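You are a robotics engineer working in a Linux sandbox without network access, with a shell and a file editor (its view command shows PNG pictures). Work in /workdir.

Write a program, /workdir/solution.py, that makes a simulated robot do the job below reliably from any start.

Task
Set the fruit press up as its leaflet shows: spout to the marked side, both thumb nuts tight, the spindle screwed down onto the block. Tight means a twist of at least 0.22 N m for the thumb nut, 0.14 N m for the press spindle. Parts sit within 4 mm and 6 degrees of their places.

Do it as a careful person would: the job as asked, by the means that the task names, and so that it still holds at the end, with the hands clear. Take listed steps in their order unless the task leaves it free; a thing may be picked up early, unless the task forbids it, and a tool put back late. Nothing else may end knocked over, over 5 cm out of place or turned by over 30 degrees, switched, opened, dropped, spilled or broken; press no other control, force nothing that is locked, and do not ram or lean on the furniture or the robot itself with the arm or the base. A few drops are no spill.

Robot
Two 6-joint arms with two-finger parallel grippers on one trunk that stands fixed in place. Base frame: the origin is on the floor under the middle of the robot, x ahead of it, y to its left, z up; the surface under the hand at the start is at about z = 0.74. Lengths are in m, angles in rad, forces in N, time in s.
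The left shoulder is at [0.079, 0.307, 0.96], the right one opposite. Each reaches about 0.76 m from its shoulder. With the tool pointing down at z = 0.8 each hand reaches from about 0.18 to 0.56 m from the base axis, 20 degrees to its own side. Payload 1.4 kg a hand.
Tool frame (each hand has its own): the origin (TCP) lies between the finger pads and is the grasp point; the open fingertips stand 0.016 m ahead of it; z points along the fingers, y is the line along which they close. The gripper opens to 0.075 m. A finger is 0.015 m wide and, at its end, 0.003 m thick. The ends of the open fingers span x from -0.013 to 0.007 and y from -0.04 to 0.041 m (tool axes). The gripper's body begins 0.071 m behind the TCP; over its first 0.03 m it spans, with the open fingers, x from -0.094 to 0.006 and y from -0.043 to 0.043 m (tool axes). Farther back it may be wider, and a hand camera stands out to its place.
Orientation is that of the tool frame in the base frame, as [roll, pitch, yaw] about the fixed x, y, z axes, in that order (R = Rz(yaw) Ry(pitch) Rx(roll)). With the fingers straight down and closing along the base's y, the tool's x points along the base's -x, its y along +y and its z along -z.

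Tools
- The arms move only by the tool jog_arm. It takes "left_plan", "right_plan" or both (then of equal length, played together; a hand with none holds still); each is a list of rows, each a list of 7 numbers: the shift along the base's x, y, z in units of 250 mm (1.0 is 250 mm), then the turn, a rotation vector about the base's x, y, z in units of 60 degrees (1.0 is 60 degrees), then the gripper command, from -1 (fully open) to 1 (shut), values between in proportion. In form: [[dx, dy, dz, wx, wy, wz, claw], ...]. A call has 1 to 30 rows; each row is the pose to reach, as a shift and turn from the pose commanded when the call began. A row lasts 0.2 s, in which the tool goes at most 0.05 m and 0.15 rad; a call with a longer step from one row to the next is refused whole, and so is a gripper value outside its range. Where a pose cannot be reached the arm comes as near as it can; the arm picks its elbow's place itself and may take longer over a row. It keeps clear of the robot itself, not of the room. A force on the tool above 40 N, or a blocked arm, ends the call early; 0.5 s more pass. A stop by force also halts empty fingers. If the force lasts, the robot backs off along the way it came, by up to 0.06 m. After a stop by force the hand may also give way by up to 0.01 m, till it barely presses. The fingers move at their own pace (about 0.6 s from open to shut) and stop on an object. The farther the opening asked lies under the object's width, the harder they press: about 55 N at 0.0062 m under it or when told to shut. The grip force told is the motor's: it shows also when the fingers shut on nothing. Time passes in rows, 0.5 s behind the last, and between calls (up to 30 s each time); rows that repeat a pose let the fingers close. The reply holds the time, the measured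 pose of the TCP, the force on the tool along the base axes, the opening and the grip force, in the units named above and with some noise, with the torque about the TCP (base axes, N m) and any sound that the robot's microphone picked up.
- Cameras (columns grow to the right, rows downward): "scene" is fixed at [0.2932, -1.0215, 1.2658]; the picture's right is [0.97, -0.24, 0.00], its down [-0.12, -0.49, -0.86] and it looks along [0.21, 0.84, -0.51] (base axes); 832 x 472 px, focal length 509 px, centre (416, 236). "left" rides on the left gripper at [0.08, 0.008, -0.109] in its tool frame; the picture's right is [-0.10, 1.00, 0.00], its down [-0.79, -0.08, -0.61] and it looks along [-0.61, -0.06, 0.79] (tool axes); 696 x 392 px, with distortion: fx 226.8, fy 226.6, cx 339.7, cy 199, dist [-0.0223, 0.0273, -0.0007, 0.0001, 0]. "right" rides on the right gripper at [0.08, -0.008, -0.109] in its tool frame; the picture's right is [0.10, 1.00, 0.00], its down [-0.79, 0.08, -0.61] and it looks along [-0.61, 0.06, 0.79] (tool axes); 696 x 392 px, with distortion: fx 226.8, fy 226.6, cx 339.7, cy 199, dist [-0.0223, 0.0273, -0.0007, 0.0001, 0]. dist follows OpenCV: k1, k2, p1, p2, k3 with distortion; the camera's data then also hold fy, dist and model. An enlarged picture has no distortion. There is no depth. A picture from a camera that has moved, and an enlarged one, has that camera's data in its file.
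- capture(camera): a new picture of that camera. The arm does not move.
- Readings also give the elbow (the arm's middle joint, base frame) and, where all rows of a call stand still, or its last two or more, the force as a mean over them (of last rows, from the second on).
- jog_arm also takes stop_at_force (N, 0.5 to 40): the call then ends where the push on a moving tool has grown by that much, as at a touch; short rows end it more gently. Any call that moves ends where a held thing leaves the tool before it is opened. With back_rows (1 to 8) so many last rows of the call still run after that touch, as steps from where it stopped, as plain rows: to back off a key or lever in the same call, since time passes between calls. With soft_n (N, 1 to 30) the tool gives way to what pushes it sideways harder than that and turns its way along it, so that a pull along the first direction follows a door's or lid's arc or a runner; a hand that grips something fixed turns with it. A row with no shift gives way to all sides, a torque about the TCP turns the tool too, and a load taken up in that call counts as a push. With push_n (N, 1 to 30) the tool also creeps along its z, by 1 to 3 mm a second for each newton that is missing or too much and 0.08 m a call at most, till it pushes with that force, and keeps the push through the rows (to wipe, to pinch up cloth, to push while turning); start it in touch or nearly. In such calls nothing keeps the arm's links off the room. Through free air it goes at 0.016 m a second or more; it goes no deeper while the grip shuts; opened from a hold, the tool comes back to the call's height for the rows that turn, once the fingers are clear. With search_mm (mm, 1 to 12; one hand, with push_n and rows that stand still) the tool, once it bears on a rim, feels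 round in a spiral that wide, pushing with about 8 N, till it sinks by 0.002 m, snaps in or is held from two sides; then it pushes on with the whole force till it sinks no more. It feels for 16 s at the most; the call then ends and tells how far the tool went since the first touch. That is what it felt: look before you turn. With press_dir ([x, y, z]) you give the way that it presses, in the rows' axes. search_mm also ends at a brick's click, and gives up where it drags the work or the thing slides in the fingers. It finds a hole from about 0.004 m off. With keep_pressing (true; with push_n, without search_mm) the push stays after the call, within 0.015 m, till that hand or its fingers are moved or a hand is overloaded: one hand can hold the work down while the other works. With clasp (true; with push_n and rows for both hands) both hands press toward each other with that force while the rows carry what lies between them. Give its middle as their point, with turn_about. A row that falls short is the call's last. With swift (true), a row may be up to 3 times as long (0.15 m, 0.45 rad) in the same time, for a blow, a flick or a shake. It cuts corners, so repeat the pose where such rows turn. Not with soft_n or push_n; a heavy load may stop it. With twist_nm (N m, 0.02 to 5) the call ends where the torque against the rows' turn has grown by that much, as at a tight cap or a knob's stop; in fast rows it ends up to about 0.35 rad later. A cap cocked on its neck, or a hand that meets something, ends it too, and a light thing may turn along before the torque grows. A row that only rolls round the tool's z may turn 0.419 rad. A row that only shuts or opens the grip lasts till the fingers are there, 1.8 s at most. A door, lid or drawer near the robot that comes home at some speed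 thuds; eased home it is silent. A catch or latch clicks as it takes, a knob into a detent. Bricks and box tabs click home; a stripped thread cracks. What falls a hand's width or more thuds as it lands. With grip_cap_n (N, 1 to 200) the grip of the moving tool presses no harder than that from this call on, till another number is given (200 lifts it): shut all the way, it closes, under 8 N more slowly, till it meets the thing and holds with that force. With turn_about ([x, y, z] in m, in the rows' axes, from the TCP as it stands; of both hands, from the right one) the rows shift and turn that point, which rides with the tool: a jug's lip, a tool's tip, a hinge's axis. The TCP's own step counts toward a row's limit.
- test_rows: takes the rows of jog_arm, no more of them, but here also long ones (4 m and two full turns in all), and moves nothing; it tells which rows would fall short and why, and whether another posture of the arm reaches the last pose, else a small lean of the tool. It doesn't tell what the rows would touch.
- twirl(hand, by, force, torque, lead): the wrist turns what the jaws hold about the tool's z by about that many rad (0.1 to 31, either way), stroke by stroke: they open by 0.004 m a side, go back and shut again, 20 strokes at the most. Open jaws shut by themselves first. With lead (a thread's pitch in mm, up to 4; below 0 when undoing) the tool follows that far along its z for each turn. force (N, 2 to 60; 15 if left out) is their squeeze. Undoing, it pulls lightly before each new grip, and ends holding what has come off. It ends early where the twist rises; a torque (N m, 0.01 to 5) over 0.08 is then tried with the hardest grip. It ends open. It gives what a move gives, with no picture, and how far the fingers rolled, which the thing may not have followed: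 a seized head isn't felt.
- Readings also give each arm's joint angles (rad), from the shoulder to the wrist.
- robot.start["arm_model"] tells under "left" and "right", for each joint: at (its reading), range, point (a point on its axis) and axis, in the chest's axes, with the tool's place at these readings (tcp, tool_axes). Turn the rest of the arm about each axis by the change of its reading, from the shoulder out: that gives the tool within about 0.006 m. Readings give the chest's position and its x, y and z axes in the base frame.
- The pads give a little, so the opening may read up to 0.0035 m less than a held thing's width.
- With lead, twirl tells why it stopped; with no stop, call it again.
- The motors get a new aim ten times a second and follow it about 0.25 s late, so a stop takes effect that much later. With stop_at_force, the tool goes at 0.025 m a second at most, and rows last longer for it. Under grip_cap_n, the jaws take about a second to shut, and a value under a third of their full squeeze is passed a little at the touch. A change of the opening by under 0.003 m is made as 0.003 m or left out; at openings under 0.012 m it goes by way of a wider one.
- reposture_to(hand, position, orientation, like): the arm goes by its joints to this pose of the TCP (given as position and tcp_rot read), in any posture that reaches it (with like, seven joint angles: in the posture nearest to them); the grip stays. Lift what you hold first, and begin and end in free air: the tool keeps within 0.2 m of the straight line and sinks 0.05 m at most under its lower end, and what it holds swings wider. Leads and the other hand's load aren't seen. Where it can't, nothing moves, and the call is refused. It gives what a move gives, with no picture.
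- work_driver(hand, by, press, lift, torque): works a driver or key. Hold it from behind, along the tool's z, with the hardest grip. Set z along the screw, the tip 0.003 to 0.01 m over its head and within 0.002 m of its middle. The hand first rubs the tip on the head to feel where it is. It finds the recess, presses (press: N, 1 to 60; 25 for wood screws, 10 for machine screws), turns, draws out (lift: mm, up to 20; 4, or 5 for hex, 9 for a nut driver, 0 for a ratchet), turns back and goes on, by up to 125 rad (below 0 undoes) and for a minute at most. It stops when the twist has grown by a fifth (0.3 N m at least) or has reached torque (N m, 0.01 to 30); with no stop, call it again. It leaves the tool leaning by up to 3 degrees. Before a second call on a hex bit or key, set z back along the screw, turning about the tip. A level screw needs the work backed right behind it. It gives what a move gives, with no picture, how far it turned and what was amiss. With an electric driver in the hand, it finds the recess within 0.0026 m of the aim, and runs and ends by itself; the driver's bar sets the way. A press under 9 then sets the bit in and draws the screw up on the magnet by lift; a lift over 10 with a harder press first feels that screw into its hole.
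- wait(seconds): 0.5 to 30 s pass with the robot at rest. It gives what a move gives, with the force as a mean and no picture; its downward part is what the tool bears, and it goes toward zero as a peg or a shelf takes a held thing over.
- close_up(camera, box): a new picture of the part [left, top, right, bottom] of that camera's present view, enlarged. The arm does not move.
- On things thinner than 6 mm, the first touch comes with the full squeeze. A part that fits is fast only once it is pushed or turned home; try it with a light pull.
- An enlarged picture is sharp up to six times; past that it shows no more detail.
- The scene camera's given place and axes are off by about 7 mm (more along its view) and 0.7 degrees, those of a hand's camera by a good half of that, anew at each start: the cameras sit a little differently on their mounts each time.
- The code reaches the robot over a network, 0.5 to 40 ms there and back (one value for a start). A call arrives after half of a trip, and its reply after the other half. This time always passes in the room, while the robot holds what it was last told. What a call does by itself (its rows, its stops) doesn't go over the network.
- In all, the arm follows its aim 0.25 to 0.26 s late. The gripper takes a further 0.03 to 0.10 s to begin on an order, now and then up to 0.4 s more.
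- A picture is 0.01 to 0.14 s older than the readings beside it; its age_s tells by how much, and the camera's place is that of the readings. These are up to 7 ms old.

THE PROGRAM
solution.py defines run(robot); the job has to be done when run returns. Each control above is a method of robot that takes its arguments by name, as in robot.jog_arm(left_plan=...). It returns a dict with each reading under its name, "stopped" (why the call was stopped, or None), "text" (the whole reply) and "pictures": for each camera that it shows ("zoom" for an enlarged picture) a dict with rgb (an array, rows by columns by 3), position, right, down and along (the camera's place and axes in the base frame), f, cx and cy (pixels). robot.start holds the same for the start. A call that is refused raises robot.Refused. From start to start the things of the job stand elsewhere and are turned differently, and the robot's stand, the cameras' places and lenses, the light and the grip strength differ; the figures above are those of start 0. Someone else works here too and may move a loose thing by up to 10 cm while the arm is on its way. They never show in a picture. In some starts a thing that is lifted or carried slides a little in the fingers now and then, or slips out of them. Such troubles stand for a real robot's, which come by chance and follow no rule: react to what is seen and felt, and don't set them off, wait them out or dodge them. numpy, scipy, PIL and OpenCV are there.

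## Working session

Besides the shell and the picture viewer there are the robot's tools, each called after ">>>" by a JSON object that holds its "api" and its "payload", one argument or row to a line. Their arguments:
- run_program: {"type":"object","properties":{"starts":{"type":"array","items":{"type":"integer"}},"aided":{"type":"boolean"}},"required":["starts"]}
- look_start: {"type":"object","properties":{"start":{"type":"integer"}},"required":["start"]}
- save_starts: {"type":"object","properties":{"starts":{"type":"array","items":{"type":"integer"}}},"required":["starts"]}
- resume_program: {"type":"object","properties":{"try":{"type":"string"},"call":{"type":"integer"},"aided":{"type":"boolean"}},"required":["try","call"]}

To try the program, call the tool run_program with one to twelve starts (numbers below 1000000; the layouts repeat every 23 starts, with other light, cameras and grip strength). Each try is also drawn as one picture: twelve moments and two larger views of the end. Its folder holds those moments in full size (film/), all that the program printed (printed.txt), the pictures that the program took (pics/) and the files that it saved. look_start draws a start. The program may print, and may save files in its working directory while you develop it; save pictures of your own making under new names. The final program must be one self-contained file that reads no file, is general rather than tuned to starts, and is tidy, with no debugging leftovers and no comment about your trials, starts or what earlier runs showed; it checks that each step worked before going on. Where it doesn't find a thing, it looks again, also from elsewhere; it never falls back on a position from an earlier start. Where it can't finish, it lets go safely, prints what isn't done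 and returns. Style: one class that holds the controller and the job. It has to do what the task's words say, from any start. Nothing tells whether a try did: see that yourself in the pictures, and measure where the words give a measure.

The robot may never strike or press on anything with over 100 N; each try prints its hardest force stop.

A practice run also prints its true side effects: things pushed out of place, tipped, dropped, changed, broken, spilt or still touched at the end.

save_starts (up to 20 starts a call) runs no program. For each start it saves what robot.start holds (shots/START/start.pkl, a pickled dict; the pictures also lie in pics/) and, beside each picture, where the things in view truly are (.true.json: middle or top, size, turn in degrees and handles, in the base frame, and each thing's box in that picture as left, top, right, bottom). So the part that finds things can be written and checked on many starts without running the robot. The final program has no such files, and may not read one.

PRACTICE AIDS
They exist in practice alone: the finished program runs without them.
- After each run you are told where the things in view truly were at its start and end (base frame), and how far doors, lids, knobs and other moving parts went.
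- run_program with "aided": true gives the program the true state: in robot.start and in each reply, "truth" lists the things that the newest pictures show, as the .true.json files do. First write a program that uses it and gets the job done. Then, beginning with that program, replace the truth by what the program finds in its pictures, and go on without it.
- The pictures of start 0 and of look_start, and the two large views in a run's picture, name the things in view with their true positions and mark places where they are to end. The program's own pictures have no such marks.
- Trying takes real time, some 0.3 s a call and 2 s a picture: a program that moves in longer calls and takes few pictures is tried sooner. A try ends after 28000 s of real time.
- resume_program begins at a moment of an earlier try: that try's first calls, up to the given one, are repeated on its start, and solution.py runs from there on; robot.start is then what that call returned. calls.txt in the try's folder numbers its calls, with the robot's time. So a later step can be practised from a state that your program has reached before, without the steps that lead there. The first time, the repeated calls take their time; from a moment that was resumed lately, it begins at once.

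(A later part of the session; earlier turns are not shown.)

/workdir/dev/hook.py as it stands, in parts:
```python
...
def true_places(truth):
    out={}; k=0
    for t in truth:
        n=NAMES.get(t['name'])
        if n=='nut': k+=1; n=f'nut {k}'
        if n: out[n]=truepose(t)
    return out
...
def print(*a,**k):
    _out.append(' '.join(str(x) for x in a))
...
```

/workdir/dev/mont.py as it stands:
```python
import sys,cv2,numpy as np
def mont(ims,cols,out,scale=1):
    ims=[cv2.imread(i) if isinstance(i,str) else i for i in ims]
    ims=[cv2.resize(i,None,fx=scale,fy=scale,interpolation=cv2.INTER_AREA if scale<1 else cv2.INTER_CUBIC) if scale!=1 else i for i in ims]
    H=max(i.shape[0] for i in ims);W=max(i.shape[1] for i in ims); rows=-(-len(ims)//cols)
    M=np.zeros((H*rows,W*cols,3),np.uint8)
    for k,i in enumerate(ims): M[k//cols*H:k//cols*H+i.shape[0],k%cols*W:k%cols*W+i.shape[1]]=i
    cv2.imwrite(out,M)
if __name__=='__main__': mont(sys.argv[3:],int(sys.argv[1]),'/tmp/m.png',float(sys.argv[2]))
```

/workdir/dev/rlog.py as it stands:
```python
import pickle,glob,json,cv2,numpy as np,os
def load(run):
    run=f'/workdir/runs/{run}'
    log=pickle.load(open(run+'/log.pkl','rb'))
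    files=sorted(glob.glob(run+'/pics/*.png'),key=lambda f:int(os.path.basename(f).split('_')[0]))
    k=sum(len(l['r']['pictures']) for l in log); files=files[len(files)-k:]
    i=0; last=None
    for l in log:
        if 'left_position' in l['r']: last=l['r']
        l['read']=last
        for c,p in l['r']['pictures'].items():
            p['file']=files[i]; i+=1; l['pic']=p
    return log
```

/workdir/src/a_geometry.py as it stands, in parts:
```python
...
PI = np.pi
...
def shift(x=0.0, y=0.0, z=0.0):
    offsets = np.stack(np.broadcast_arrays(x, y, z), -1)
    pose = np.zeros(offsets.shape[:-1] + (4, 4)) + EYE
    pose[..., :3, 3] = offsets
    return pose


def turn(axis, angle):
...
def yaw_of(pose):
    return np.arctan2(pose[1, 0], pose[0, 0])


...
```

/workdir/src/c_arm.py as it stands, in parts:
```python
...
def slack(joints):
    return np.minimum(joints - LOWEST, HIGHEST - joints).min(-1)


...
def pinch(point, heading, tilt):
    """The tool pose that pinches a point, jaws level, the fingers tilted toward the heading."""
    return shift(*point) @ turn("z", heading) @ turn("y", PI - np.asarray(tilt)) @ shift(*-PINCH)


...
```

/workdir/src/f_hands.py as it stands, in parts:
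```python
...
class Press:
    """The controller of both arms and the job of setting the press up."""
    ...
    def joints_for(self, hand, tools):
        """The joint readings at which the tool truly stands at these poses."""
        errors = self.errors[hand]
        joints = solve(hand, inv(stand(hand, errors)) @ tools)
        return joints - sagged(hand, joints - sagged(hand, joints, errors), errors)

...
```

```bash
cd /workdir; cat src/k_screw* src/m_job* src/z_run*; cat dev/hook.py dev/devp.py dev/e10.py dev/t11.py dev/lib.py
```

```text
    # Screwing.

    def sweep(self, name):
        """The hand, tilt and range of headings for strokes about a part's upright axis."""
        thread, step = THREADS[name], np.radians(5)
        headings = np.arange(-36, 36) * step
        points = apply(self.seat_of(name), [(0, 0, thread["grip"]), (0, 0, thread["grip"] - thread["travel"])])
        tools = np.array([turning_grip(name, point, headings[:, None], TILTS) for point in points])
        options = []
        for hand in SIDE:
            joints = self.joints_for(hand, np.array([*tools, tools[0] @ shift(z=-0.03)]))
            free = slack(joints).min(0)
            costs = np.where(free > 0.03, 0.15 / (abs(free) + 0.05) + 0.5 * (1 - np.cos(TILTS)), np.inf)
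            index = np.nonzero(np.isfinite(costs))
            if len(index[0]):
                bodies = self.arm(hand, joints[(slice(None), *index)], thread["gape"])
                room = clearance(bodies, self.things(name)).min(0)
                costs[index] += np.where(room > 0, 0.003 / (abs(room) + 0.001), np.inf)
            for span in thread["spans"]:
                worst = np.max([np.roll(costs, -count, 0) for count in range(span + 1)], 0)
                last, tilt = np.unravel_index(np.argmin(worst), worst.shape)
                options.append((worst[last, tilt] + 25 / span, hand, TILTS[tilt], headings[last], span * step))
        if np.isinf(min(options)[0]):
            raise RuntimeError(f"no hand can turn the {name}")
        self.note("sweep", name, min(options))
        return min(options)[1:]

    def twist(self, hand, point):
        """The torque that resists a clockwise turn about the upright axis through a point."""
        lever = self.tool(hand)[:3, 3] - point
        return self.reading[hand + "_moment"][2] + np.cross(lever, self.reading[hand + "_contact_force"])[2]

    def swing(self, hand, name, point, tilt, heading, sink=0.0, **options):
        """Turns the tool about the upright axis through a point to a heading, sinking on the way."""
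        share = np.linspace(0, 1, 13)
        start = heading + wrap(heading_of(self.tool(hand)) - heading)
        arc = shift(z=-sink * share) @ turning_grip(name, point, start + share * (heading - start), tilt)
        arc = nudge(arc, (1 - share[:, None]) ** 3 * gap(arc[0], self.tool(hand)))
        return self.play(hand, self.paced(hand, self.joints_for(hand, arc), 0.85 if options else 1.0), **options)

    def grip_point(self, hand, name):
        """Looks at a part on its thread, and tells where on the thread's axis to pinch it."""
        if not self.look(hand, name, 0.006):
            raise InterruptedError(f"the {name} is not on its thread")
        return apply(self.places[name], (0, 0, 0.02))[0] + [0, 0, THREADS[name]["grip"] - 0.02]

    def cinch(self, hand, point, thread, friction):
        """Turns a gripped part on in small steps. It is tight once it stands the twist or its shape forces the jaws apart."""
        spin, narrowest = shift(*point) @ turn("z", -thread["step"]) @ shift(*-point), FULL_GAPE
        for _ in range(thread["steps"]):
            if self.play(hand, np.tile(self.joints_for(hand, spin @ self.tool(hand)), (3, 1)), twist_nm=2):
                break
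            width = self.reading[hand + "_grip_width"]
            narrowest = min(narrowest, width)
            self.note("cinch", self.twist(hand, point), heading_of(self.tool(hand)), width)
            if self.twist(hand, point) > friction + thread["twist"] or width > narrowest + 0.0012:
                return True
        return False

    def screw(self, name):
        """Turns a part down its thread, stroke by stroke, and cinches it once it resists."""
        thread = THREADS[name]
        hand, tilt, last, span = self.sweep(name)
        self.park(OTHER[hand])
        self.worker, self.gape[hand] = hand, thread["gape"]
        point = apply(self.places[name], (0, 0, thread["grip"]))[0]
        if not self.travel(hand, self.joints_for(hand, turning_grip(name, point, last + span / 2, tilt) @ shift(z=-0.03))):
            raise InterruptedError(f"no way to the {name}")
        self.glide(hand, turning_grip(name, self.grip_point(hand, name), last + span / 2, tilt), 0.3)
        point = self.grip_point(hand, name)
        frictions, resists = [], False
        for _ in range(int(2 * PI * (thread["travel"] / thread["pitch"] + 2) / (span - 0.3))):
            first, end = last + span, last
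            if name == "spindle":
                first, end = first - (first - yaw_of(self.places[name])) % (PI / 2), last + 0.13
            self.swing(hand, name, point, tilt, first)
            point = (point + self.grip_point(hand, name)) / 2
            if name == "spindle":
                first += wrap(yaw_of(self.places[name]) - first, PI / 2)
            self.settle(hand, turning_grip(name, point, first, tilt), 0.002)
            if self.jaws(hand, 0, grip_cap_n=200 if resists else 28) < 0.015:
                raise InterruptedError(f"the fingers missed the {name}")
            self.aims[hand] = self.read_pose(hand)
            friction = np.clip(np.median(frictions or [0.15]), 0.08, 0.3)
            tight = resists and self.cinch(hand, point, thread, friction)
            if resists:
                resists = False
            else:
                sink = thread["pitch"] * (first - end) / (2 * PI) + 0.002
                resists = self.swing(hand, name, point, tilt, end, sink, twist_nm=thread["twist"])
                frictions += [] if resists else [self.twist(hand, point)]
            angle = wrap(first - heading_of(self.tool(hand)))
            self.note("stroke", hand, name, angle, resists, self.twist(hand, point), point[2] - thread["grip"] - TABLE_Z)
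            self.jaws(hand, thread["gape"])
            sink = thread["pitch"] * angle / (2 * PI)
            point[2] -= sink
            self.places[name] = self.places[name] @ shift(z=-sink) @ turn("z", -angle)
            if tight:
                left = self.grip_point(hand, name)[2] - thread["grip"] - self.seat_of(name)[2, 3] + thread["travel"]
                self.note("tight", name, left, friction)
                self.glide(hand, self.tool(hand) @ shift(z=-RUN_UP), 0.3)
                if left > 0.004:
                    raise InterruptedError(f"the {name} binds before it is down")
                return
        raise InterruptedError(f"the {name} doesn't get tight")
    # The job.

    def insist(self, step, *arguments):
        """Runs a step, and again if something cuts it short."""
        for _ in range(3):
            try:
                return step(*arguments)
            except InterruptedError as mishap:
                print(f"Trying again: {mishap}")
        raise RuntimeError("the arms can't move freely")

    def withdraw(self):
        """Puts down what is held, and takes both hands clear of the press."""
        for hand in SIDE:
            for step in (self.set_aside, self.let_go, self.park):
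                try:
                    if self.held[hand] or step == self.park:
                        step(hand)
                except InterruptedError as mishap:
                    print(f"While withdrawing: {mishap}")

    def work(self):
        waiting = list(PARTS)
        try:
            self.insist(self.find_frame)
            self.insist(self.find, *list(LOOKS)[1:])
            self.fence = (0.5, -1)
            for name in PARTS:
                self.insist(self.review, waiting + ["rest"])
                self.install(name)
                waiting.remove(name)
                self.worker = None
            print("The press is set up.")
        except RuntimeError as trouble:
            print(f"Giving up: {trouble}. Not done: {', '.join(waiting)}.")
        self.withdraw()
def run(robot):
    Press(robot).work()


import pickle, time, traceback
np.set_printoptions(precision=4, suppress=True, linewidth=200)
NAMES={'slatted press basket':'basket','juice pan':'pan','pressing plate':'plate','packing block':'block','cross beam':'beam','thumb nut':'nut','spindle rest':'rest','press spindle':'spindle','press frame':'frame'}
def truepose(t):
    c=np.array(t['centre'],float); Y=turn('z',np.radians(t['yaw']))
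    if t['name']=='press spindle': return shift(*c)@Y@turn('x',np.radians(t['tilt']))@shift(z=-.048)
    c[2]-=t['size'][2]/2
    if t['tilt']==0: c[2]=t['foot_top_z'][0]
    return shift(*c)@Y@shift(y=.016*(t['name']=='juice pan'))
class Spy:
    def __init__(s,robot):
        s.robot=robot; s.start=robot.start; s.Refused=robot.Refused; s.log=[]; s.tag=None; s.truth=robot.start.get('truth',[]); s.n=0; s.extra=None; s.t=0
    def __getattr__(s,name):
        def f(**k):
            t=time.time(); r=getattr(s.robot,name)(**k); s.n+=1
            e={a:b for a,b in r.items() if a!='pictures'}; e['pictures']={c:{a:b for a,b in p.items() if a!='rgb'} for c,p in r.get('pictures',{}).items()}
            s.log.append(dict(n=s.n,name=name,tag=s.tag,args=k,r=e,real=time.time()-t,extra=s.extra() if s.extra and name=='close_up' else None))
            if r.get('truth'): s.truth=r['truth']
            if 'time_s' in r: s.t=r['time_s']
            if r.get('stopped'): print(f'  [{s.n}] stopped:',r['stopped'])
            for line in r.get('text','').split('\n'):
                if name not in('close_up','capture') and not line.startswith(('left_','right_','time_s','chest','truth','left joints','right joints','stops so far','stopped in')) and line.strip(): print(f'  [{s.n}] text:',line[:300])
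            return r
        return f
    def save(s): pickle.dump(s.log,open('log.pkl','wb'))
def true_places(truth):
    out={}; k=0
    for t in truth:
        n=NAMES.get(t['name'])
        if n=='nut': k+=1; n=f'nut {k}'
        if n: out[n]=truepose(t)
    return out
def mm(g): return np.round(np.r_[g[:3]*1000,np.degrees(g[3:])],1).tolist()
_print=print; _out=[]
def print(*a,**k):
    _out.append(' '.join(str(x) for x in a))
def flush(tail=0):
    open('dev.txt','w').write('\n'.join(_out)+'\n')
    for l in (_out[-tail:] if tail else []): _print(l[:200])
class Dev(Press):
    def __init__(s,robot):
        s.spy=Spy(robot); d=pickle.loads(SNAP) if SNAP else {}
        if d: s.spy.start=dict(robot.start); s.spy.start['pictures']=d['lenses']; s.spy.n=d.pop('n')
        Press.__init__(s,s.spy); s.t0=time.time(); s.__dict__.update(d)
        s.spy.extra=lambda: dict(places=dict(s.places),errors=dict(s.errors),mounts=dict(s.mounts),reading={k:v for k,v in s.reading.items() if k not in('pictures','text','arm_model')},held=dict(s.held))
    def true(s,name,near):
        c=[truepose(t) for t in s.spy.truth if NAMES.get(t['name'])==name.split()[0]]
        return min(c,key=lambda P:norm(P[:3,3]-near[:3,3])) if c else None
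    def vs(s,name,pose):
        T=s.true(name,pose); F=s.true('frame',EYE)
        if F is not None: s.F=F
        if T is None or not hasattr(s,'F'): return ''
        return 'vs true '+str(mm(gap(T,s.F@inv(s.places['frame'])@pose)))
    def note(s,what,*a):
        head=f'[{s.spy.n} {s.spy.t:.0f}s] {what}'
        if what in('look','bearing','gauge','hold'):
            h,n,g,p,sc=a; s.spy.log[-1].update(tag=what,fit=(n,g,p,sc)); print(head,h,n,round(sc,2),mm(gap(g,p)),s.vs(n,p) if what in('gauge','look') else '')
        elif what=='scan':
            h,n,pt,p,sc,sh=a; s.spy.log[-1].update(tag=what,fit=(n,p,p,sc)); print(head,h,n,round(sc,2),round(sh,2),p[:3,3],s.vs(n,p) if 'frame' in s.places and sc>.5 else '')
        elif what=='plan':
            n,b=a; T=b[2]; print(head,n,b[1],'cost',round(b[0],2),'final' if b[4] else f'stage {b[3][:2,3]}','tilt',round(np.degrees(np.arccos(np.clip(-T[2,2],-1,1)))),'heading',round(np.degrees(np.arctan2(T[1,1],T[0,1]))-90),'at',apply(inv(s.places[n])@T,PINCH)[0] if n in s.places else '')
        elif what=='miss': h=[h for h in SIDE if s.held[h]][0]; print(head,a[0],mm(a[1]),'F',s.reading[h+'_contact_force'],s.vs(a[0],s.tool(h)@s.held[h][1]))
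        elif what=='seated': print(head,a[0],None if a[1] is None else (mm(gap(a[2],a[1])),s.vs(a[0],a[1]),'z',round(float(a[1][2,3]-.74),4)))
        else: print(head,*[round(float(x),4) if isinstance(x,float) else x for x in a])
    def seeded(s):
        s.places=true_places(s.spy.truth); F=s.F=s.places['frame']
        for y in np.arange(.21,.4,.01):
            Lf=F@shift(.05,y,0)
            if clearance([(SHAPES[n],p) for n,p in s.places.items()],[(SHAPES['leaflet'],Lf)],0)>.015: break
        s.places['leaflet']=Lf
        for h in SIDE:
            s.travel(h,np.array([0,-.5,1.7,1.5,0,0])); print('fingers',s.find_fingers(h)); s.park(h)
        for h in SIDE: s.learn_arm(h)
        print('frame',mm(gap(F,s.places['frame']))); D=s.places['frame']@inv(F)
        s.places={k:v if k=='frame' else D@v for k,v in s.places.items()}
    KEEP=('places','sights','held','gape','errors','mounts','first_joints','aims','F','random')
    def snap(s,label=''):
        d={k:getattr(s,k) for k in s.KEEP if hasattr(s,k)}; d['lenses']={h:{k:(v if k!='rgb' else np.zeros(v.shape[:2]+(0,))) for k,v in p.items()} for h,p in s.lenses.items()}
        d['n']=s.spy.n; pickle.dump(d,open(f'snap{s.spy.n}.pkl','wb')); print('SNAP',s.spy.n,label); flush()
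    def done(s,tail=0):
        print('real',round(time.time()-s.t0),'sim',s.spy.t,'calls',s.spy.n,'in calls',round(sum(l['real'] for l in s.spy.log))); s.spy.save(); flush(tail)
def run(robot):
    p=Dev(robot); inst=p.install
    def install(n):
        print('INSTALL',n); inst(n); flush()
    p.install=install
    try: p.work()
    except Exception: print(traceback.format_exc())
    finally:
        for l in _out:
            if l.startswith(('Trying','Giving','Traceback','The press','While')): _print(l[:150] if l[:5]!='Trace' else l[-300:])
        p.done(1)
from lib import *
import types
T=json.load(open('truth.json'))
only=os.environ.get('ONLY','').split(',')
for st in map(int,sys.argv[1:]):
    start=pickle.load(open(f'../shots/{st}/start.pkl','rb')); P=Press(types.SimpleNamespace(start=start)); P.errors={h:USUAL_ERRORS for h in SIDE}
    P.places=true_places(T[str(st)]); P.places.setdefault('frame',shift(.495,-.25,.74)@turn('z',-PI/2)); P.bench=P.places['frame']; P.fence=(.5,-1); out=[]; t=time.time(); cost=[]
    for y in np.arange(.21,.4,.01):
        Lf=P.places['frame']@shift(.05,y,0)
        if clearance([(SHAPES[n],p) for n,p in P.places.items()],[(SHAPES['leaflet'],Lf)],0)>.015: break
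    P.places['leaflet']=Lf; out.append(f'y{y:.2f}')
    P.note=lambda w,n,b: cost.append(b[0])
    for n in PARTS:
        if n not in P.places or (only[0] and n not in only): P.places[n]=P.seat_of(n); continue
        o=n+':'
        for k in range(4):
            try: h,Tl=P.choose_grip(n)
            except RuntimeError as e: o+='FAIL'; P.places[n]=P.seat_of(n); break
            o+=f'{h[0]}{cost[-1]:.1f}/{np.degrees(np.arccos(-Tl[2,2])):.0f} '
            P.held[h]=(n,squeezed(n,inv(Tl)@P.places.pop(n)))
            try: b,final=P.choose_end(h); o+=f'({cost[-1]:.1f}) '
            except RuntimeError as e: o+='FAIL2'; final=True
            P.held[h]=None; P.places[n]=b
            if final and n in THREADS:
                try: w=P.sweep(n); o+=f'S{w[0][0]}{np.degrees(w[1]):.0f}/{np.degrees(w[3]):.0f}/{cost[-1]:.1f} '
                except RuntimeError: o+='FAILS'
            if final: break
        out.append(o)
    print(st,' '.join(out),round(time.time()-t),flush=True)
import glob,sys,os,pickle,json,time
import numpy as np
np.set_printoptions(precision=4,suppress=True,linewidth=170)
def source(upto='z'):
    return '\n\n'.join(open(f).read().rstrip('\n')+'\n' for f in sorted(glob.glob('/workdir/src/*.py')) if os.path.basename(f)[0]<=upto)
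exec(compile(source(),'sol','exec'))
from rlog import load
from mont import mont
def readpose(r,h): return rigid(Rotation.from_euler('xyz',r[h+'_tcp_rot']).as_matrix(), r[h+'_position'])
CAM0={h:rigid(np.array([[-0.0974*s,-0.787,-0.6092],[0.9953,-0.077*s,-0.0597*s],[0,-0.6122,0.7907]]),(0.0801,0.0079*s,-0.109)) for h,s in SIDE.items()}
for h in CAM0: CAM0[h][:3,:3]=Rotation.from_matrix(CAM0[h][:3,:3]).as_matrix()
def loadpic(l):
    p=dict(l['pic']); p['rgb']=cv2.imread(p['file'])[...,::-1].copy()
    if 'dist' in p:
        K=np.array([[p['f'],0,p['cx']-.5],[0,p['fy'],p['cy']-.5],[0,0,1]]); K2=K.copy(); K2[1,1]=p['f']; p['rgb']=cv2.undistort(p['rgb'],K,np.array(p['dist'],float),None,K2)
    p['tensors']={}; p['features']=features(p['rgb']); p['hand']=l['args']['camera']; p['read']=l['read']; p['centre']=np.array([p['cx'],p['cy']])-.5
    p['pose']=rigid(np.array([p['right'],p['down'],p['along']],float).T,p['position'])
    if p['hand']!='scene': p['pose']=readpose(l['read'],p['hand'])@CAM0[p['hand']]
    return p
def draw(pic,items,bodies=(),k=2,crop=True,r=16):
    im=cv2.resize(np.ascontiguousarray(pic['rgb'][...,::-1]),None,fx=k,fy=k,interpolation=cv2.INTER_CUBIC); allp=[]
    for j,(form,pose) in enumerate(items):
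        _,uv,_=outline(pic,form,pose,list(bodies)+[it for i,it in enumerate(items) if i!=j]); uv=(uv+.5)*k-.5; allp.append(uv)
        for p in uv: cv2.circle(im,(int(p[0]*16),int(p[1]*16)),r,[(255,255,0),(0,255,0),(255,0,255)][j%3],-1,cv2.LINE_AA,4)
    allp=np.vstack(allp)
    if crop and len(allp):
        a=np.maximum(allp.min(0)-25,0).astype(int); b=(allp.max(0)+25).astype(int); im=im[a[1]:b[1],a[0]:b[0]]
    return im
def truepose(t):
    c=np.array(t['centre'],float); Y=turn('z',np.radians(t['yaw']))
    if t['name']=='press spindle': return shift(*c)@Y@turn('x',np.radians(t['tilt']))@shift(z=-.048)
    c[2]=t['foot_top_z'][0]
    return shift(*c)@Y@shift(y=.016*(t['name']=='juice pan'))
def bundle(pics,Ms,make,par,free,rounds=4,L=4,bodies=lambda i:(),sig=1.0):
    for it in range(rounds):
        sh=make(par); A=np.zeros((len(free),)*2); b=np.zeros(len(free)); sc=[]
        shs=[make({**par,k:par[k]+1e-5}) for k in free]
        for i,pic in enumerate(pics):
            Ms[i],_,s=match([pic],sh,Ms[i],spread(.01,.01,.1,.1),bodies(i),widths=(L,3,2)); sc.append(s); M=Ms[i]
            eye=pic['pose'][:3,3]; e=apply(inv(M),eye)[0]
            q,uv,nrm=outline(pic,sh,M,bodies(i)); allq=apply(M,contours(sh,e)[0])
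            idx=[np.argmin(norm(allq-x,axis=1)) for x in q]
            Jp=np.array([((project(pic,apply(M,contours(s2,e)[0][idx]))-uv)*nrm).sum(1)/1e-5 for s2 in shs]).T
            pos,st=crossings(pic,uv,nrm,L+2)
            local=apply(inv(pic['pose']),q)
            g=(np.c_[nrm,-(nrm*local[:,:2]).sum(1)/local[:,2]]*pic['f']/local[:,2:])@pic['pose'][:3,:3].T; J=np.c_[g,np.cross(q-M[:3,3],g)]
            w=st*np.exp(-.5*(pos/sig)**2); w=w/(w.sum(1)+.15)[:,None]; W=w.sum(1); y=(w*pos).sum(1)
            Hi=inv(J.T@(J*W[:,None])+np.eye(6)*1); B=Jp.T@(J*W[:,None])
            A+=Jp.T@(Jp*W[:,None])-B@Hi@B.T; b+=Jp.T@y-B@Hi@J.T@y
        d=np.linalg.solve(A+np.eye(len(free))/.001**2,b)*1.3
        for k,v in zip(free,d): par[k]+=v
    print({k:round(float(v)*1000,2) for k,v in par.items()},np.round(sc,2))
    return par
def spypic(l):
    p=dict(l['pic']); p['rgb']=cv2.imread(p['file'])[...,::-1].copy(); p['tensors']={}; p['features']=features(p['rgb']); p['hand']=h=l['args']['camera']
    p['centre']=np.array([p['cx'],p['cy']])-.5; p['x']=x=l['extra']; p['tag']=l['tag']; p['n']=l['n']; p['truth']=l['r'].get('truth')
    p['q']=solve(h,readpose(x['reading'],h)); e=x['errors'][h]
    p['tool']=true_links(h,p['q'],e)[-1] if len(e)>15 else links(h,p['q']+sagged(h,p['q'],e))[-1]; p['pose']=p['tool']@nudge(EYE,np.r_[0,0,0,e[-3:]])@x['mounts'][h]
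    return p
exec(open('/workdir/dev/hook.py').read().split('_print=print')[0])
import types
def restore(run,n=None):
    L=load(run); st=int(run.split('start')[1])
    l=[l for l in L if l['extra'] and (n is None or l['n']<=n)][-1]; x=l['extra']
    start=dict(x['reading']); start['pictures']={h:dict(json.load(open(f'/workdir/runs/{run}/pics/000_{h}.json')),rgb=np.zeros((392,696,3))) for h in SIDE}
    P=Press(types.SimpleNamespace(start=start)); P.places=dict(x['places']); P.errors=dict(x['errors']); P.mounts=dict(x['mounts']); P.held=dict(x['held'])
    P.gape={h:start[h+'_grip_width'] for h in SIDE}
    return P,L
```

```bash
cd /workdir/dev; export OMP_NUM_THREADS=1; python - <<'P'
from lib import *
T=json.load(open('truth.json'))
for st in sorted(T,key=int):
    pl=true_places(T[st])
    print(st,' '.join(f"{n}({p[0,3]:.2f},{p[1,3]:.2f},{np.degrees(yaw_of(p)):.0f})" for n,p in pl.items() if n in('frame','beam','spindle','pan','basket')))
P
grep -n -i "beam" ../runs/019_start13/dev.txt | cut -c1-170 | tail -15; grep -n -i "beam" ../runs/019_start15/dev.txt | cut -c1-170 | tail -22
```

```text
0 pan(0.57,0.09,95) basket(0.27,-0.24,64) beam(0.60,-0.39,86) spindle(0.39,-0.52,15) frame(0.49,-0.15,-90)
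1 pan(0.61,0.18,-115) basket(0.32,-0.28,-157) beam(0.66,-0.23,-84) spindle(0.44,-0.40,36) frame(0.49,-0.10,-90)
2 pan(0.57,0.26,44) basket(0.54,-0.22,11) beam(0.31,-0.53,-163) spindle(0.47,-0.37,34) frame(0.49,0.00,-90)
3 pan(0.28,0.29,125) basket(0.57,-0.16,-126) beam(0.60,-0.34,173) spindle(0.30,-0.05,-115) frame(0.49,0.05,-90)
4 pan(0.56,0.12,-102) basket(0.40,-0.31,-73) beam(0.62,-0.43,65) spindle(0.32,-0.50,156) frame(0.49,-0.10,-90)
5 pan(0.21,0.70,42) basket(0.74,0.17,-141) beam(0.60,0.39,147) spindle(0.58,0.17,-118) frame(0.39,0.39,-45)
6 pan(0.52,0.07,-95) basket(0.25,-0.27,-149) beam(0.53,-0.47,92) spindle(0.79,-0.39,-47) frame(0.49,-0.15,-90)
7 pan(0.36,0.26,-144) basket(0.64,-0.26,-4) beam(0.31,-0.31,67) spindle(0.50,-0.26,-4) frame(0.49,-0.05,-90)
8 pan(0.48,0.03,-35) basket(0.30,-0.26,83) beam(0.55,-0.55,93) spindle(0.47,-0.45,-124)
9 pan(0.31,0.13,-79) basket(0.25,-0.23,-106) beam(0.56,-0.46,-55) spindle(0.50,-0.70,115) frame(0.49,-0.15,-90)
10 pan(0.54,0.09,2) basket(0.28,-0.26,148) beam(0.58,-0.47,-112) spindle(0.32,-0.59,82) frame(0.49,-0.15,-90)
11 pan(0.40,0.23,-95) basket(0.54,-0.25,-94) beam(0.34,-0.29,107) spindle(0.49,-0.39,107) frame(0.49,0.00,-90)
12 pan(0.48,-0.01,94) basket(0.32,-0.38,-12) beam(0.63,-0.15,97) spindle(0.57,-0.78,-166) frame(0.49,-0.25,-90)
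13 pan(0.47,0.17,-82) basket(0.62,-0.32,-14) beam(0.62,-0.53,-87) spindle(0.46,-0.32,82) frame(0.49,-0.10,-90)
14 pan(0.47,0.23,20) basket(0.25,-0.24,-101) beam(0.58,-0.30,115) spindle(0.57,-0.54,163) frame(0.49,-0.05,-90)
15 pan(0.50,0.16,3) basket(0.29,-0.23,-172) beam(0.66,-0.47,-92) spindle(0.49,-0.58,147) frame(0.49,-0.10,-90)
16 pan(0.44,0.21,-89) basket(0.49,-0.20,-85) beam(0.64,-0.36,-4) spindle(0.60,-0.23,-180) frame(0.49,0.00,-90)
17 pan(0.48,0.19,-69) basket(0.49,-0.25,173) beam(0.65,-0.39,-99) spindle(0.59,-0.40,-33) frame(0.55,-0.05,-90)
18 pan(0.56,0.16,-179) basket(0.43,-0.26,-102) beam(0.64,-0.37,170) spindle(0.45,-0.58,-120) frame(0.49,-0.05,-90)
19 pan(0.53,0.31,-63) basket(0.67,-0.15,-179) beam(0.61,-0.34,122) spindle(0.28,-0.35,113) frame(0.55,0.05,-90)
19:[42 73s] scan left beam 0.35 1.0 [ 0.4245 -0.0868  0.7573] 
20:[43 73s] scan left beam 0.81 0.99 [ 0.6206 -0.5447  0.7349] vs true [4.2, -9.9, -5.1, 0.0, -0.1, 0.1]
46:[80 112s] look right beam 0.81 [-2.5, 9.4, 2.1, 0.0, -0.1, -0.1] vs true [1.6, -0.5, -3.0, 0.1, -0.2, -0.0]
57:[101 138s] review left beam 0.8786
98:[168 210s] review left beam 0.8737
138:[233 279s] review left beam 0.8788
184:[315 374s] review left beam 0.8895
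243:[415 491s] review left beam 0.8831
248:INSTALL beam
249:Giving up: no hand can reach the beam. Not done: beam, nut 1, nut 2, spindle.
20:[43 74s] scan left beam 0.45 1.0 [ 0.4215 -0.0881  0.7566] 
21:[44 74s] scan left beam 0.89 0.82 [ 0.6563 -0.481   0.7368] vs true [2.3, -4.2, -3.2, 0.1, -0.1, -0.5]
37:[68 99s] look right beam 0.9 [0.0, 6.8, 3.6, 0.1, -0.1, -0.3] vs true [2.3, 2.6, 0.4, 0.1, -0.2, -0.7]
48:[89 125s] review left beam 0.9171
89:[163 212s] review left beam 0.9188
131:[233 290s] review left beam 0.9182
172:[296 357s] review left beam 0.9155
211:[360 428s] review left beam 0.9164
216:INSTALL beam
217:[365 430s] plan beam right cost 7.48 final tilt 21 heading 87 at [-0.03   0.     0.019]
218:[368 437s] look right beam 0.87 [0.8, -3.1, 0.8, -0.0, 0.0, 0.1] vs true [3.1, -0.5, 1.2, 0.1, -0.2, -0.6]
219:[370 438s] look right beam 0.83 [0.6, 2.3, -0.4, -0.0, 0.1, 0.4] vs true [3.7, 1.8, 0.8, 0.1, -0.1, -0.3]
220:[377 445s] took right beam 0.0
221:Trying again: the fingers missed the beam
222:[382 452s] look right beam 0.9 [15.4, -3.3, 1.5, 0.1, -0.1, -5.4] vs true [2.1, 0.6, 2.3, 0.1, -0.2, -0.7]
223:Giving up: no hand can reach the beam. Not done: beam, nut 1, nut 2, spindle.
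```

```bash
cd /workdir/dev; export OMP_NUM_THREADS=1; cat moved.py; python moved.py 019_start10 019_start13 019_start15 019_start1 | cut -c1-200; ls ../runs/019_start13 | head
```

```text
import pickle,numpy as np,sys
for r in sys.argv[1:]:
    L=pickle.load(open(f'../runs/{r}/log.pkl','rb')); last={}; t=0; held=set(); pos={}
    for l in L:
        x=l['r']; t=x.get('time_s',t)
        if 'left_position' in x: pos[l['n']]=(x['left_position'],x['right_position'])
        if l['extra']: held|={v[0].split()[0] for v in l['extra']['held'].values() if v}
        for th in x.get('truth') or []:
            n=th['name']
            if l['name']!='close_up' or 'nut' in n or 'pot' in n or any(h in n for h in held if not(h=='spindle' and 'rest' in n)): continue
            c=np.array(th['centre'])
            if n in last and abs(c-last[n][2]).max()>.004:
                d=[(k,round(min(np.linalg.norm(np.array(p)-last[n][2]) for p in v),2)) for k,v in pos.items() if last[n][0]-2<=k<=l['n']]
                print(r,n,last[n][:2],'->',l['n'],t,(c-last[n][2]).round(3),'dist',[(k,float(x)) for k,x in d][:14])
            last[n]=(l['n'],t,c)
019_start10 slatted press basket (67, 82.7) -> 70 89.6 [-0.01  -0.06   0.001] dist [(68, 0.32), (69, 0.11)]
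019_start10 spindle rest (963, 1389.8) -> 973 1399.3 [0.013 0.016 0.   ] dist [(962, 0.13), (964, 0.13), (965, 0.13), (966, 0.13), (967, 0.13), (968, 0.13), (969, 0.13), (970, 0.13), (971, 0.13), (972
019_start13 press spindle (177, 220.2) -> 187 230.5 [-0.016 -0.003  0.001] dist [(176, 0.12), (178, 0.12), (179, 0.12), (180, 0.12), (181, 0.12), (182, 0.12), (183, 0.12), (184, 0.12), (185, 0.11), (1
019_start13 packing block (319, 373.5) -> 321 379.5 [0.057 0.009 0.   ] dist [(320, 0.07)]
019_start15 cross beam (370, 438.3) -> 382 452.2 [ 0.017 -0.002  0.   ] dist [(369, 0.05), (371, 0.03), (372, 0.03), (373, 0.03), (374, 0.03), (375, 0.03), (376, 0.03), (377, 0.04), (378, 0.04), (379,
019_start1 cross beam (384, 437.1) -> 396 451.0 [0.012 0.001 0.   ] dist [(383, 0.08), (385, 0.06), (386, 0.07), (387, 0.07), (388, 0.07), (389, 0.06), (390, 0.06), (391, 0.07), (392, 0.07), (393, 0.0
019_start1 cross beam (400, 456.9) -> 413 477.1 [0.008 0.002 0.   ] dist [(399, 0.04), (401, 0.02), (402, 0.02), (403, 0.02), (404, 0.02), (405, 0.02), (406, 0.02), (407, 0.02), (408, 0.05), (409, 0.0
019_start1 press leaflet (400, 456.9) -> 413 477.1 [0.004 0.001 0.   ] dist [(399, 0.17), (401, 0.17), (402, 0.17), (403, 0.18), (404, 0.17), (405, 0.17), (406, 0.17), (407, 0.17), (408, 0.16), (409, 
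calls.txt
dev.txt
film
film.png
log.pkl
pics
printed.txt
solution.py
```

```bash
cd /workdir/dev; export OMP_NUM_THREADS=1; cat > r1.py <<'P'
from lib import *
start=pickle.load(open('../shots/0/start.pkl','rb')); P=Press(types.SimpleNamespace(start=start))
def reach(grips,need=.03):
    best=(0,None)
    for d in np.arange(.5,.75,.005):
        B=shift(.06+d,-.3,.74)@turn('z',np.array([PI/2,-PI/2]))
        tools=B[:,None]@grips
        st=np.array([tools,tools@shift(z=-.05),shift(z=.02)@tools])
        s=slack(P.joints_for('right',st)).min(0)
        if s.max()>need: best=(round(d,3),np.unravel_index(s.argmax(),s.shape)[1])
    return best
for lean in (0,7,12,17,21):
  for skew in (0,15,25,35,45):
    c=[(x,l,sk,t) for x in(-.08,-.06,-.03,0,.03,.06,.08) for l in(-lean,lean) for sk in(-skew,skew) for t in (0,10,20,30,40,45,50)]
    g=np.array([shift(x,0,.012)@turn('z',np.radians(sk))@turn('x',np.radians(l))@pinch((0,0,0),0,np.radians(t)) for x,l,sk,t in c])
    d,i=reach(g); print(lean,skew,d,c[i] if i is not None else None)
for t in (30,40,45,50):
    print('radial',t,reach(pinch((0,0,.01),np.array([PI/2,-PI/2]),np.radians(t))))
P
python r1.py
```

```text
0 0 0.525 (0.08, 0, 0, 30)
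0 15 0.575 (0.08, 0, -15, 50)
0 25 0.605 (0.08, 0, -25, 50)
0 35 0.635 (0.08, 0, -35, 50)
0 45 0.655 (0.08, 0, -45, 50)
7 0 0.56 (0.08, -7, 0, 30)
7 15 0.6 (0.08, -7, -15, 50)
7 25 0.63 (0.08, -7, -25, 50)
7 35 0.655 (0.08, -7, -35, 50)
7 45 0.67 (0.08, -7, -45, 50)
12 0 0.58 (0.08, -12, 0, 30)
12 15 0.62 (0.08, -12, -15, 50)
12 25 0.645 (0.08, -12, -25, 50)
12 35 0.665 (0.08, -12, -35, 50)
12 45 0.68 (0.08, -12, -45, 50)
17 0 0.605 (0.03, -17, 0, 20)
17 15 0.64 (0.08, -17, -15, 50)
17 25 0.66 (0.08, -17, -25, 50)
17 35 0.68 (0.08, -17, -35, 50)
17 45 0.69 (0.06, -17, -45, 50)
21 0 0.62 (0.03, -21, 0, 20)
21 15 0.65 (0.08, -21, -15, 50)
21 25 0.675 (0.08, -21, -25, 50)
21 35 0.69 (0.08, -21, -35, 50)
21 45 0.7 (0.06, -21, -45, 50)
radial 30 (np.float64(0.615), np.int64(1))
radial 40 (np.float64(0.66), np.int64(1))
radial 45 (np.float64(0.675), np.int64(1))
radial 50 (np.float64(0.695), np.int64(1))
```

View /workdir/runs/019_start15/film.png

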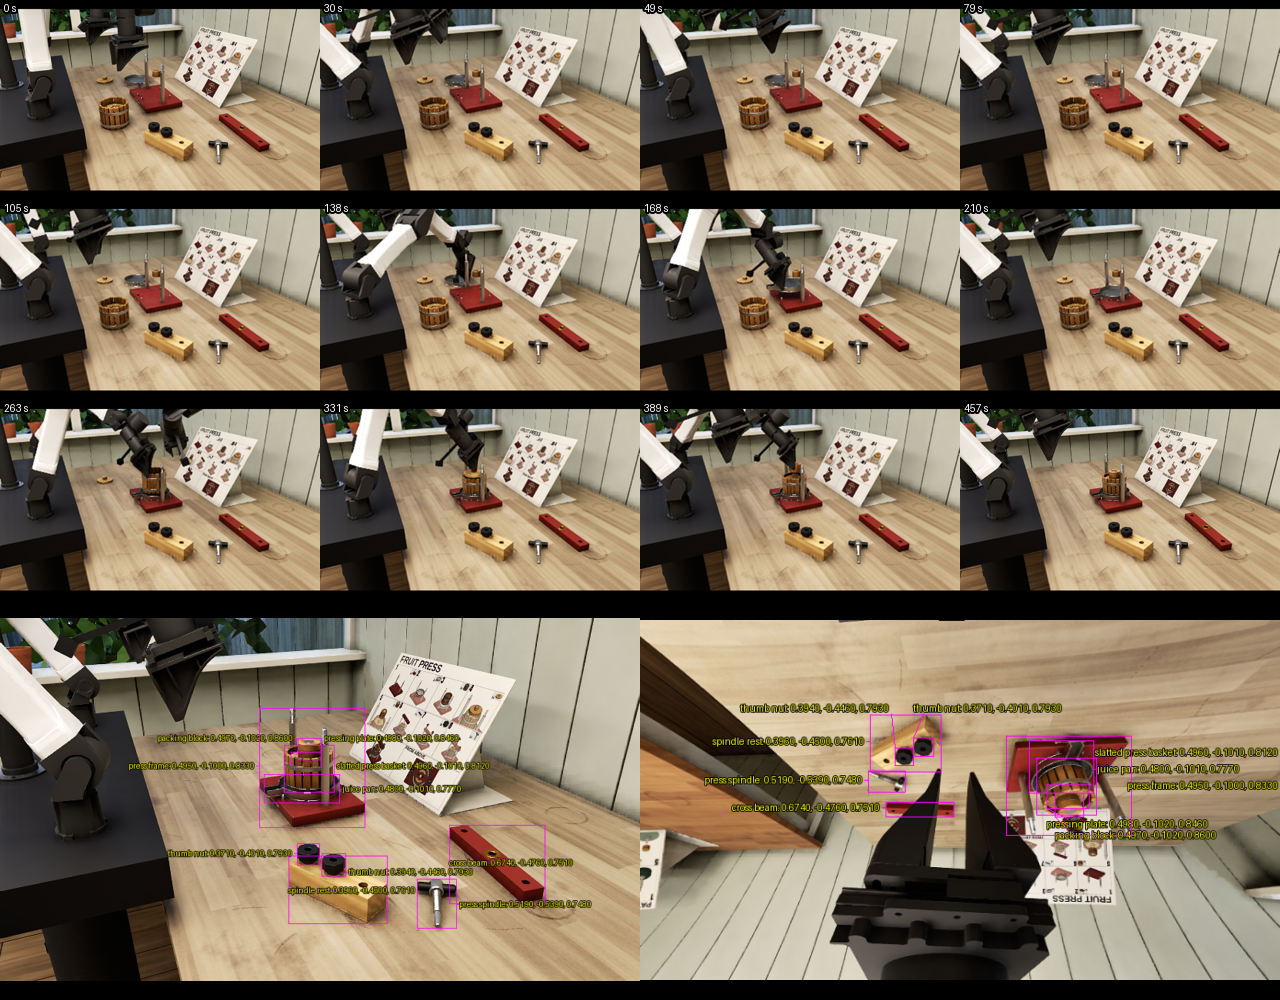

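```bash
cd /workdir/runs; for r in 018_start* 019_start*; do echo "== $r"; grep -E "plan beam|took .* beam|hold .* beam|Trying|INSTALL (beam|nut 1)" $r/dev.txt | sed -n '/INSTALL beam/,/INSTALL nut 1/p' | grep -v INSTALL | awk '!/hold/ || prev~/took/ {print} {prev=$0}' | cut -c1-130 | head -$([ $r = 019_start1 ] && echo 50 || echo 8); done 2>/dev/null | head -150
```

```text
== 018_start0
[366 444s] plan beam right cost 6.76 final tilt 7 heading 85 at [0.     0.     0.0117]
[378 460s] took right beam 0.0369
[382 464s] hold right beam 0.79 [0.5, -0.4, -0.7, 0.5, 1.2, -0.0] 
[382 464s] plan beam right cost 3.82 stage [ 0.3185 -0.3877] tilt 1 heading -98 at 
[395 493s] plan beam right cost 2.07 final tilt 20 heading -98 at [-0.    -0.     0.012]
[405 504s] took right beam 0.036
[408 507s] hold right beam 0.69 [-0.3, -0.5, -0.7, 1.3, 0.1, -0.3] 
[408 507s] plan beam right cost 1.19 final tilt 19 heading -90 at 
== 018_start12
[383 417s] plan beam right cost 7.2 final tilt 12 heading -83 at [0.     0.     0.0143]
[395 434s] took right beam 0.036
[402 442s] hold right beam 0.73 [-2.0, -1.4, 2.9, -0.1, -1.1, -0.0] 
[402 442s] plan beam right cost 1.27 final tilt 1 heading 90 at 
Trying again: row 1 steps farther than a row can; nothing moved
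[410 458s] plan beam right cost 1.27 final tilt 1 heading 90 at 
== 018_start17
[427 466s] plan beam right cost 7.05 final tilt 21 heading -99 at [0.    0.    0.019]
[439 481s] took right beam 0.0372
[443 486s] hold right beam 0.69 [-2.3, 0.8, -1.5, -0.5, 2.6, -0.1] 
[443 486s] plan beam right cost 4.52 stage [ 0.3157 -0.1001] tilt 3 heading 88 at 
[454 511s] plan beam right cost 2.94 final tilt 50 heading 88 at [-0.015  0.     0.012]
[465 524s] took right beam 0.0358
[468 527s] hold right beam 0.76 [-0.4, -0.6, 0.0, 0.8, 0.5, -0.4] 
[468 527s] plan beam right cost 1.69 final tilt 49 heading -270 at 
== 018_start19
[387 452s] plan beam right cost 4.78 final tilt 20 heading -58 at [-0.015 -0.     0.012]
[399 466s] took right beam 0.0358
[402 470s] hold right beam 0.86 [-0.0, 0.0, 0.1, -0.3, 0.4, 0.2] 
[402 470s] plan beam right cost 5.35 stage [0.3195 0.1266] tilt 20 heading 88 at 
[418 501s] plan beam right cost 3.14 final tilt 50 heading 88 at [-0.045 -0.     0.012]
[429 513s] took right beam 0.0358
[433 518s] hold right beam 0.73 [-0.4, 0.8, -1.2, 0.1, -0.2, -0.6] 
[433 518s] plan beam right cost 1.88 final tilt 49 heading -270 at 
== 018_start3
[384 428s] plan beam right cost 2.7 final tilt 45 heading -7 at [-0.     0.     0.012]
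[396 443s] took right beam 0.0357
[400 448s] hold right beam 0.76 [0.1, 0.3, 0.4, -0.3, -0.7, -0.1] 
[400 448s] plan beam right cost 0.88 final tilt 44 heading 90 at 
Trying again: the beam doesn't go in
[475 512s] plan beam right cost 0.86 final tilt 45 heading 90 at 
== 018_start5
[472 569s] plan beam left cost 2.17 final tilt 30 heading -33 at [-0.    -0.     0.012]
[484 586s] took left beam 0.0359
[487 589s] hold left beam 0.77 [0.3, -0.5, 0.6, 0.4, -0.5, 0.2] 
[487 589s] plan beam left cost 0.84 final tilt 30 heading -45 at 
== 018_start8
[345 416s] plan beam right cost 3.31 final tilt 30 heading -87 at [ 0.02  -0.     0.012]
[357 434s] took right beam 0.0356
[360 437s] hold right beam 0.84 [-0.3, 0.2, -0.2, -0.2, 0.3, -0.0] 
[360 437s] plan beam right cost 1.76 final tilt 30 heading 90 at 
Trying again: stopped in row 7 (right hand): the held thing left the tool; the commanded pose is now the measured one
[370 457s] plan beam right cost 3.05 final tilt 20 heading -68 at [ 0.02  -0.     0.012]
[379 469s] took right beam 0.0356
[382 472s] hold right beam 0.88 [0.3, -0.0, 0.2, -0.8, 0.2, 0.1] 
== 018_start9
[422 507s] plan beam right cost 2.52 final tilt 40 heading -55 at [-0.     0.     0.012]
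[434 522s] took right beam 0.0359
[438 527s] hold right beam 0.79 [-0.2, 0.1, 0.6, -0.4, 0.3, -0.0] 
[438 527s] plan beam right cost 1.25 final tilt 40 heading -270 at 
Trying again: the beam doesn't go in
[511 595s] plan beam right cost 1.21 final tilt 39 heading -270 at 
== 019_start1
[379 428s] plan beam right cost 8.57 final tilt 22 heading -264 at [0.06  0.    0.019]
[391 444s] took right beam 0.0
Trying again: the fingers missed the beam
[396 451s] plan beam right cost 7.58 final tilt 22 heading -258 at [0.    0.    0.019]
[407 463s] took right beam 0.0372
Trying again: stopped in row 6 (right hand): the held thing left the tool; the commanded pose is now the measured one
[416 480s] plan beam right cost 8.55 final tilt 22 heading -260 at [-0.03   0.     0.019]
[427 493s] took right beam 0.0367
[432 500s] hold right beam 0.74 [-2.0, -2.1, -1.0, 0.5, 1.1, 0.4] 
[432 500s] plan beam right cost 3.58 stage [ 0.2945 -0.2406] tilt 1 heading 79 at 
[445 526s] plan beam left cost 2.04 final tilt 50 heading -101 at [0.    0.    0.012]
[454 544s] took left beam 0.0359
[458 548s] hold left beam 0.77 [0.2, 0.2, -0.2, -1.2, 0.3, -0.8] 
[458 548s] plan beam left cost 0.93 final tilt 48 heading -89 at 
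Trying again: stopped in row 6 (left hand): the held thing left the tool; the commanded pose is now the measured one
[467 564s] plan beam right cost 2.2 final tilt 20 heading 71 at [ 0.    -0.     0.012]
[478 578s] took right beam 0.0359
Trying again: stopped in row 6 (right hand): the held thing left the tool; the commanded pose is now the measured one
[487 591s] plan beam right cost 2.14 final tilt 20 heading 71 at [-0.    -0.     0.012]
[498 604s] took right beam 0.0359
Trying again: stopped in row 6 (right hand): the held thing left the tool; the commanded pose is now the measured one
[507 618s] plan beam right cost 2.14 final tilt 20 heading 72 at [ 0.    -0.     0.012]
[513 627s] took right beam 0.0359
[516 630s] hold right beam 0.74 [-0.1, -0.1, 0.1, 0.1, 0.1, -0.2] 
[516 630s] plan beam right cost 1.23 final tilt 20 heading -90 at 
== 019_start10
[499 639s] plan beam right cost 6.82 final tilt 7 heading -113 at [ 0.     -0.      0.0117]
[511 656s] took right beam 0.036
[515 660s] hold right beam 0.75 [-3.1, 1.7, 1.1, 0.1, -1.6, -0.1] 
[515 660s] plan beam right cost 3.13 final tilt 2 heading -90 at 
== 019_start11
[438 487s] plan beam left cost 2.18 final tilt 50 heading -74 at [-0.    -0.     0.012]
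[449 503s] took left beam 0.0359
[453 508s] hold left beam 0.62 [0.4, -0.6, -0.1, 3.7, -0.1, -0.6] 
[453 508s] plan beam left cost 0.91 final tilt 53 heading -89 at 
== 019_start13
== 019_start14
[452 480s] plan beam right cost 2.78 final tilt 20 heading -245 at [-0.     0.     0.012]
[464 496s] took right beam 0.0357
[468 500s] hold right beam 0.72 [0.1, 0.6, -0.3, -0.6, 0.5, 0.3] 
[468 500s] plan beam right cost 1.43 final tilt 19 heading -90 at 
== 019_start15
[365 430s] plan beam right cost 7.48 final tilt 21 heading 87 at [-0.03   0.     0.019]
[377 445s] took right beam 0.0
Trying again: the fingers missed the beam
== 019_start16
[387 439s] plan beam right cost 2.06 final tilt 45 heading -4 at [0.    0.    0.012]
[399 454s] took right beam 0.0359
[403 459s] hold right beam 0.77 [1.4, 0.9, 0.5, -0.4, -2.6, -0.3] 
[403 459s] plan beam right cost 0.83 final tilt 42 heading -270 at 
== 019_start17
[403 440s] plan beam right cost 7.23 final tilt 21 heading -100 at [-0.    -0.     0.019]
[415 455s] took right beam 0.0374
[419 459s] hold right beam 0.69 [-1.0, 0.7, -1.8, -0.7, 2.5, -0.5] 
[419 459s] plan beam right cost 4.83 stage [ 0.4522 -0.224 ] tilt 3 heading -23 at 
[430 480s] plan beam right cost 3.22 final tilt 50 heading -22 at [-0.015  0.     0.012]
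[436 488s] took right beam 0.0358
[440 493s] hold right beam 0.77 [-0.1, 0.5, -1.3, 0.6, 0.3, 0.2] 
[440 493s] plan beam right cost 1.62 final tilt 50 heading 89 at 
== 019_start18
[737 730s] plan beam right cost 2.24 final tilt 40 heading -10 at [-0.02  -0.     0.012]
[745 742s] took right beam 0.0357
[750 748s] hold right beam 0.73 [0.7, -0.4, 0.1, -0.5, 0.2, -0.1] 
[750 748s] plan beam right cost 1.1 final tilt 40 heading 90 at 
== 019_start2
[411 467s] plan beam right cost 2.15 final tilt 45 heading 16 at [ 0.    -0.     0.012]
[423 482s] took right beam 0.036
[427 486s] hold right beam 0.75 [-0.2, -0.1, 0.2, 0.3, -0.2, -0.3] 
[427 486s] plan beam right cost 0.84 final tilt 44 heading -270 at 
== 019_start4
[375 424s] plan beam right cost 6.97 final tilt 12 heading -115 at [ 0.     -0.      0.0143]
[387 440s] took right beam 0.0384
[390 443s] hold right beam 0.65 [-0.0, 1.0, -0.6, 1.2, 1.9, 0.6] 
[390 443s] plan beam right cost 2.03 final tilt 2 heading -91 at 
== 019_start7
[522 644s] plan beam right cost 2.12 final tilt 40 heading 67 at [0.    0.    0.012]
[533 658s] took right beam 0.0359
[536 661s] hold right beam 0.76 [-0.2, -0.4, 0.6, 0.3, 0.1, -0.3] 
[536 661s] plan beam right cost 0.9 final tilt 39 heading 90 at 
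```

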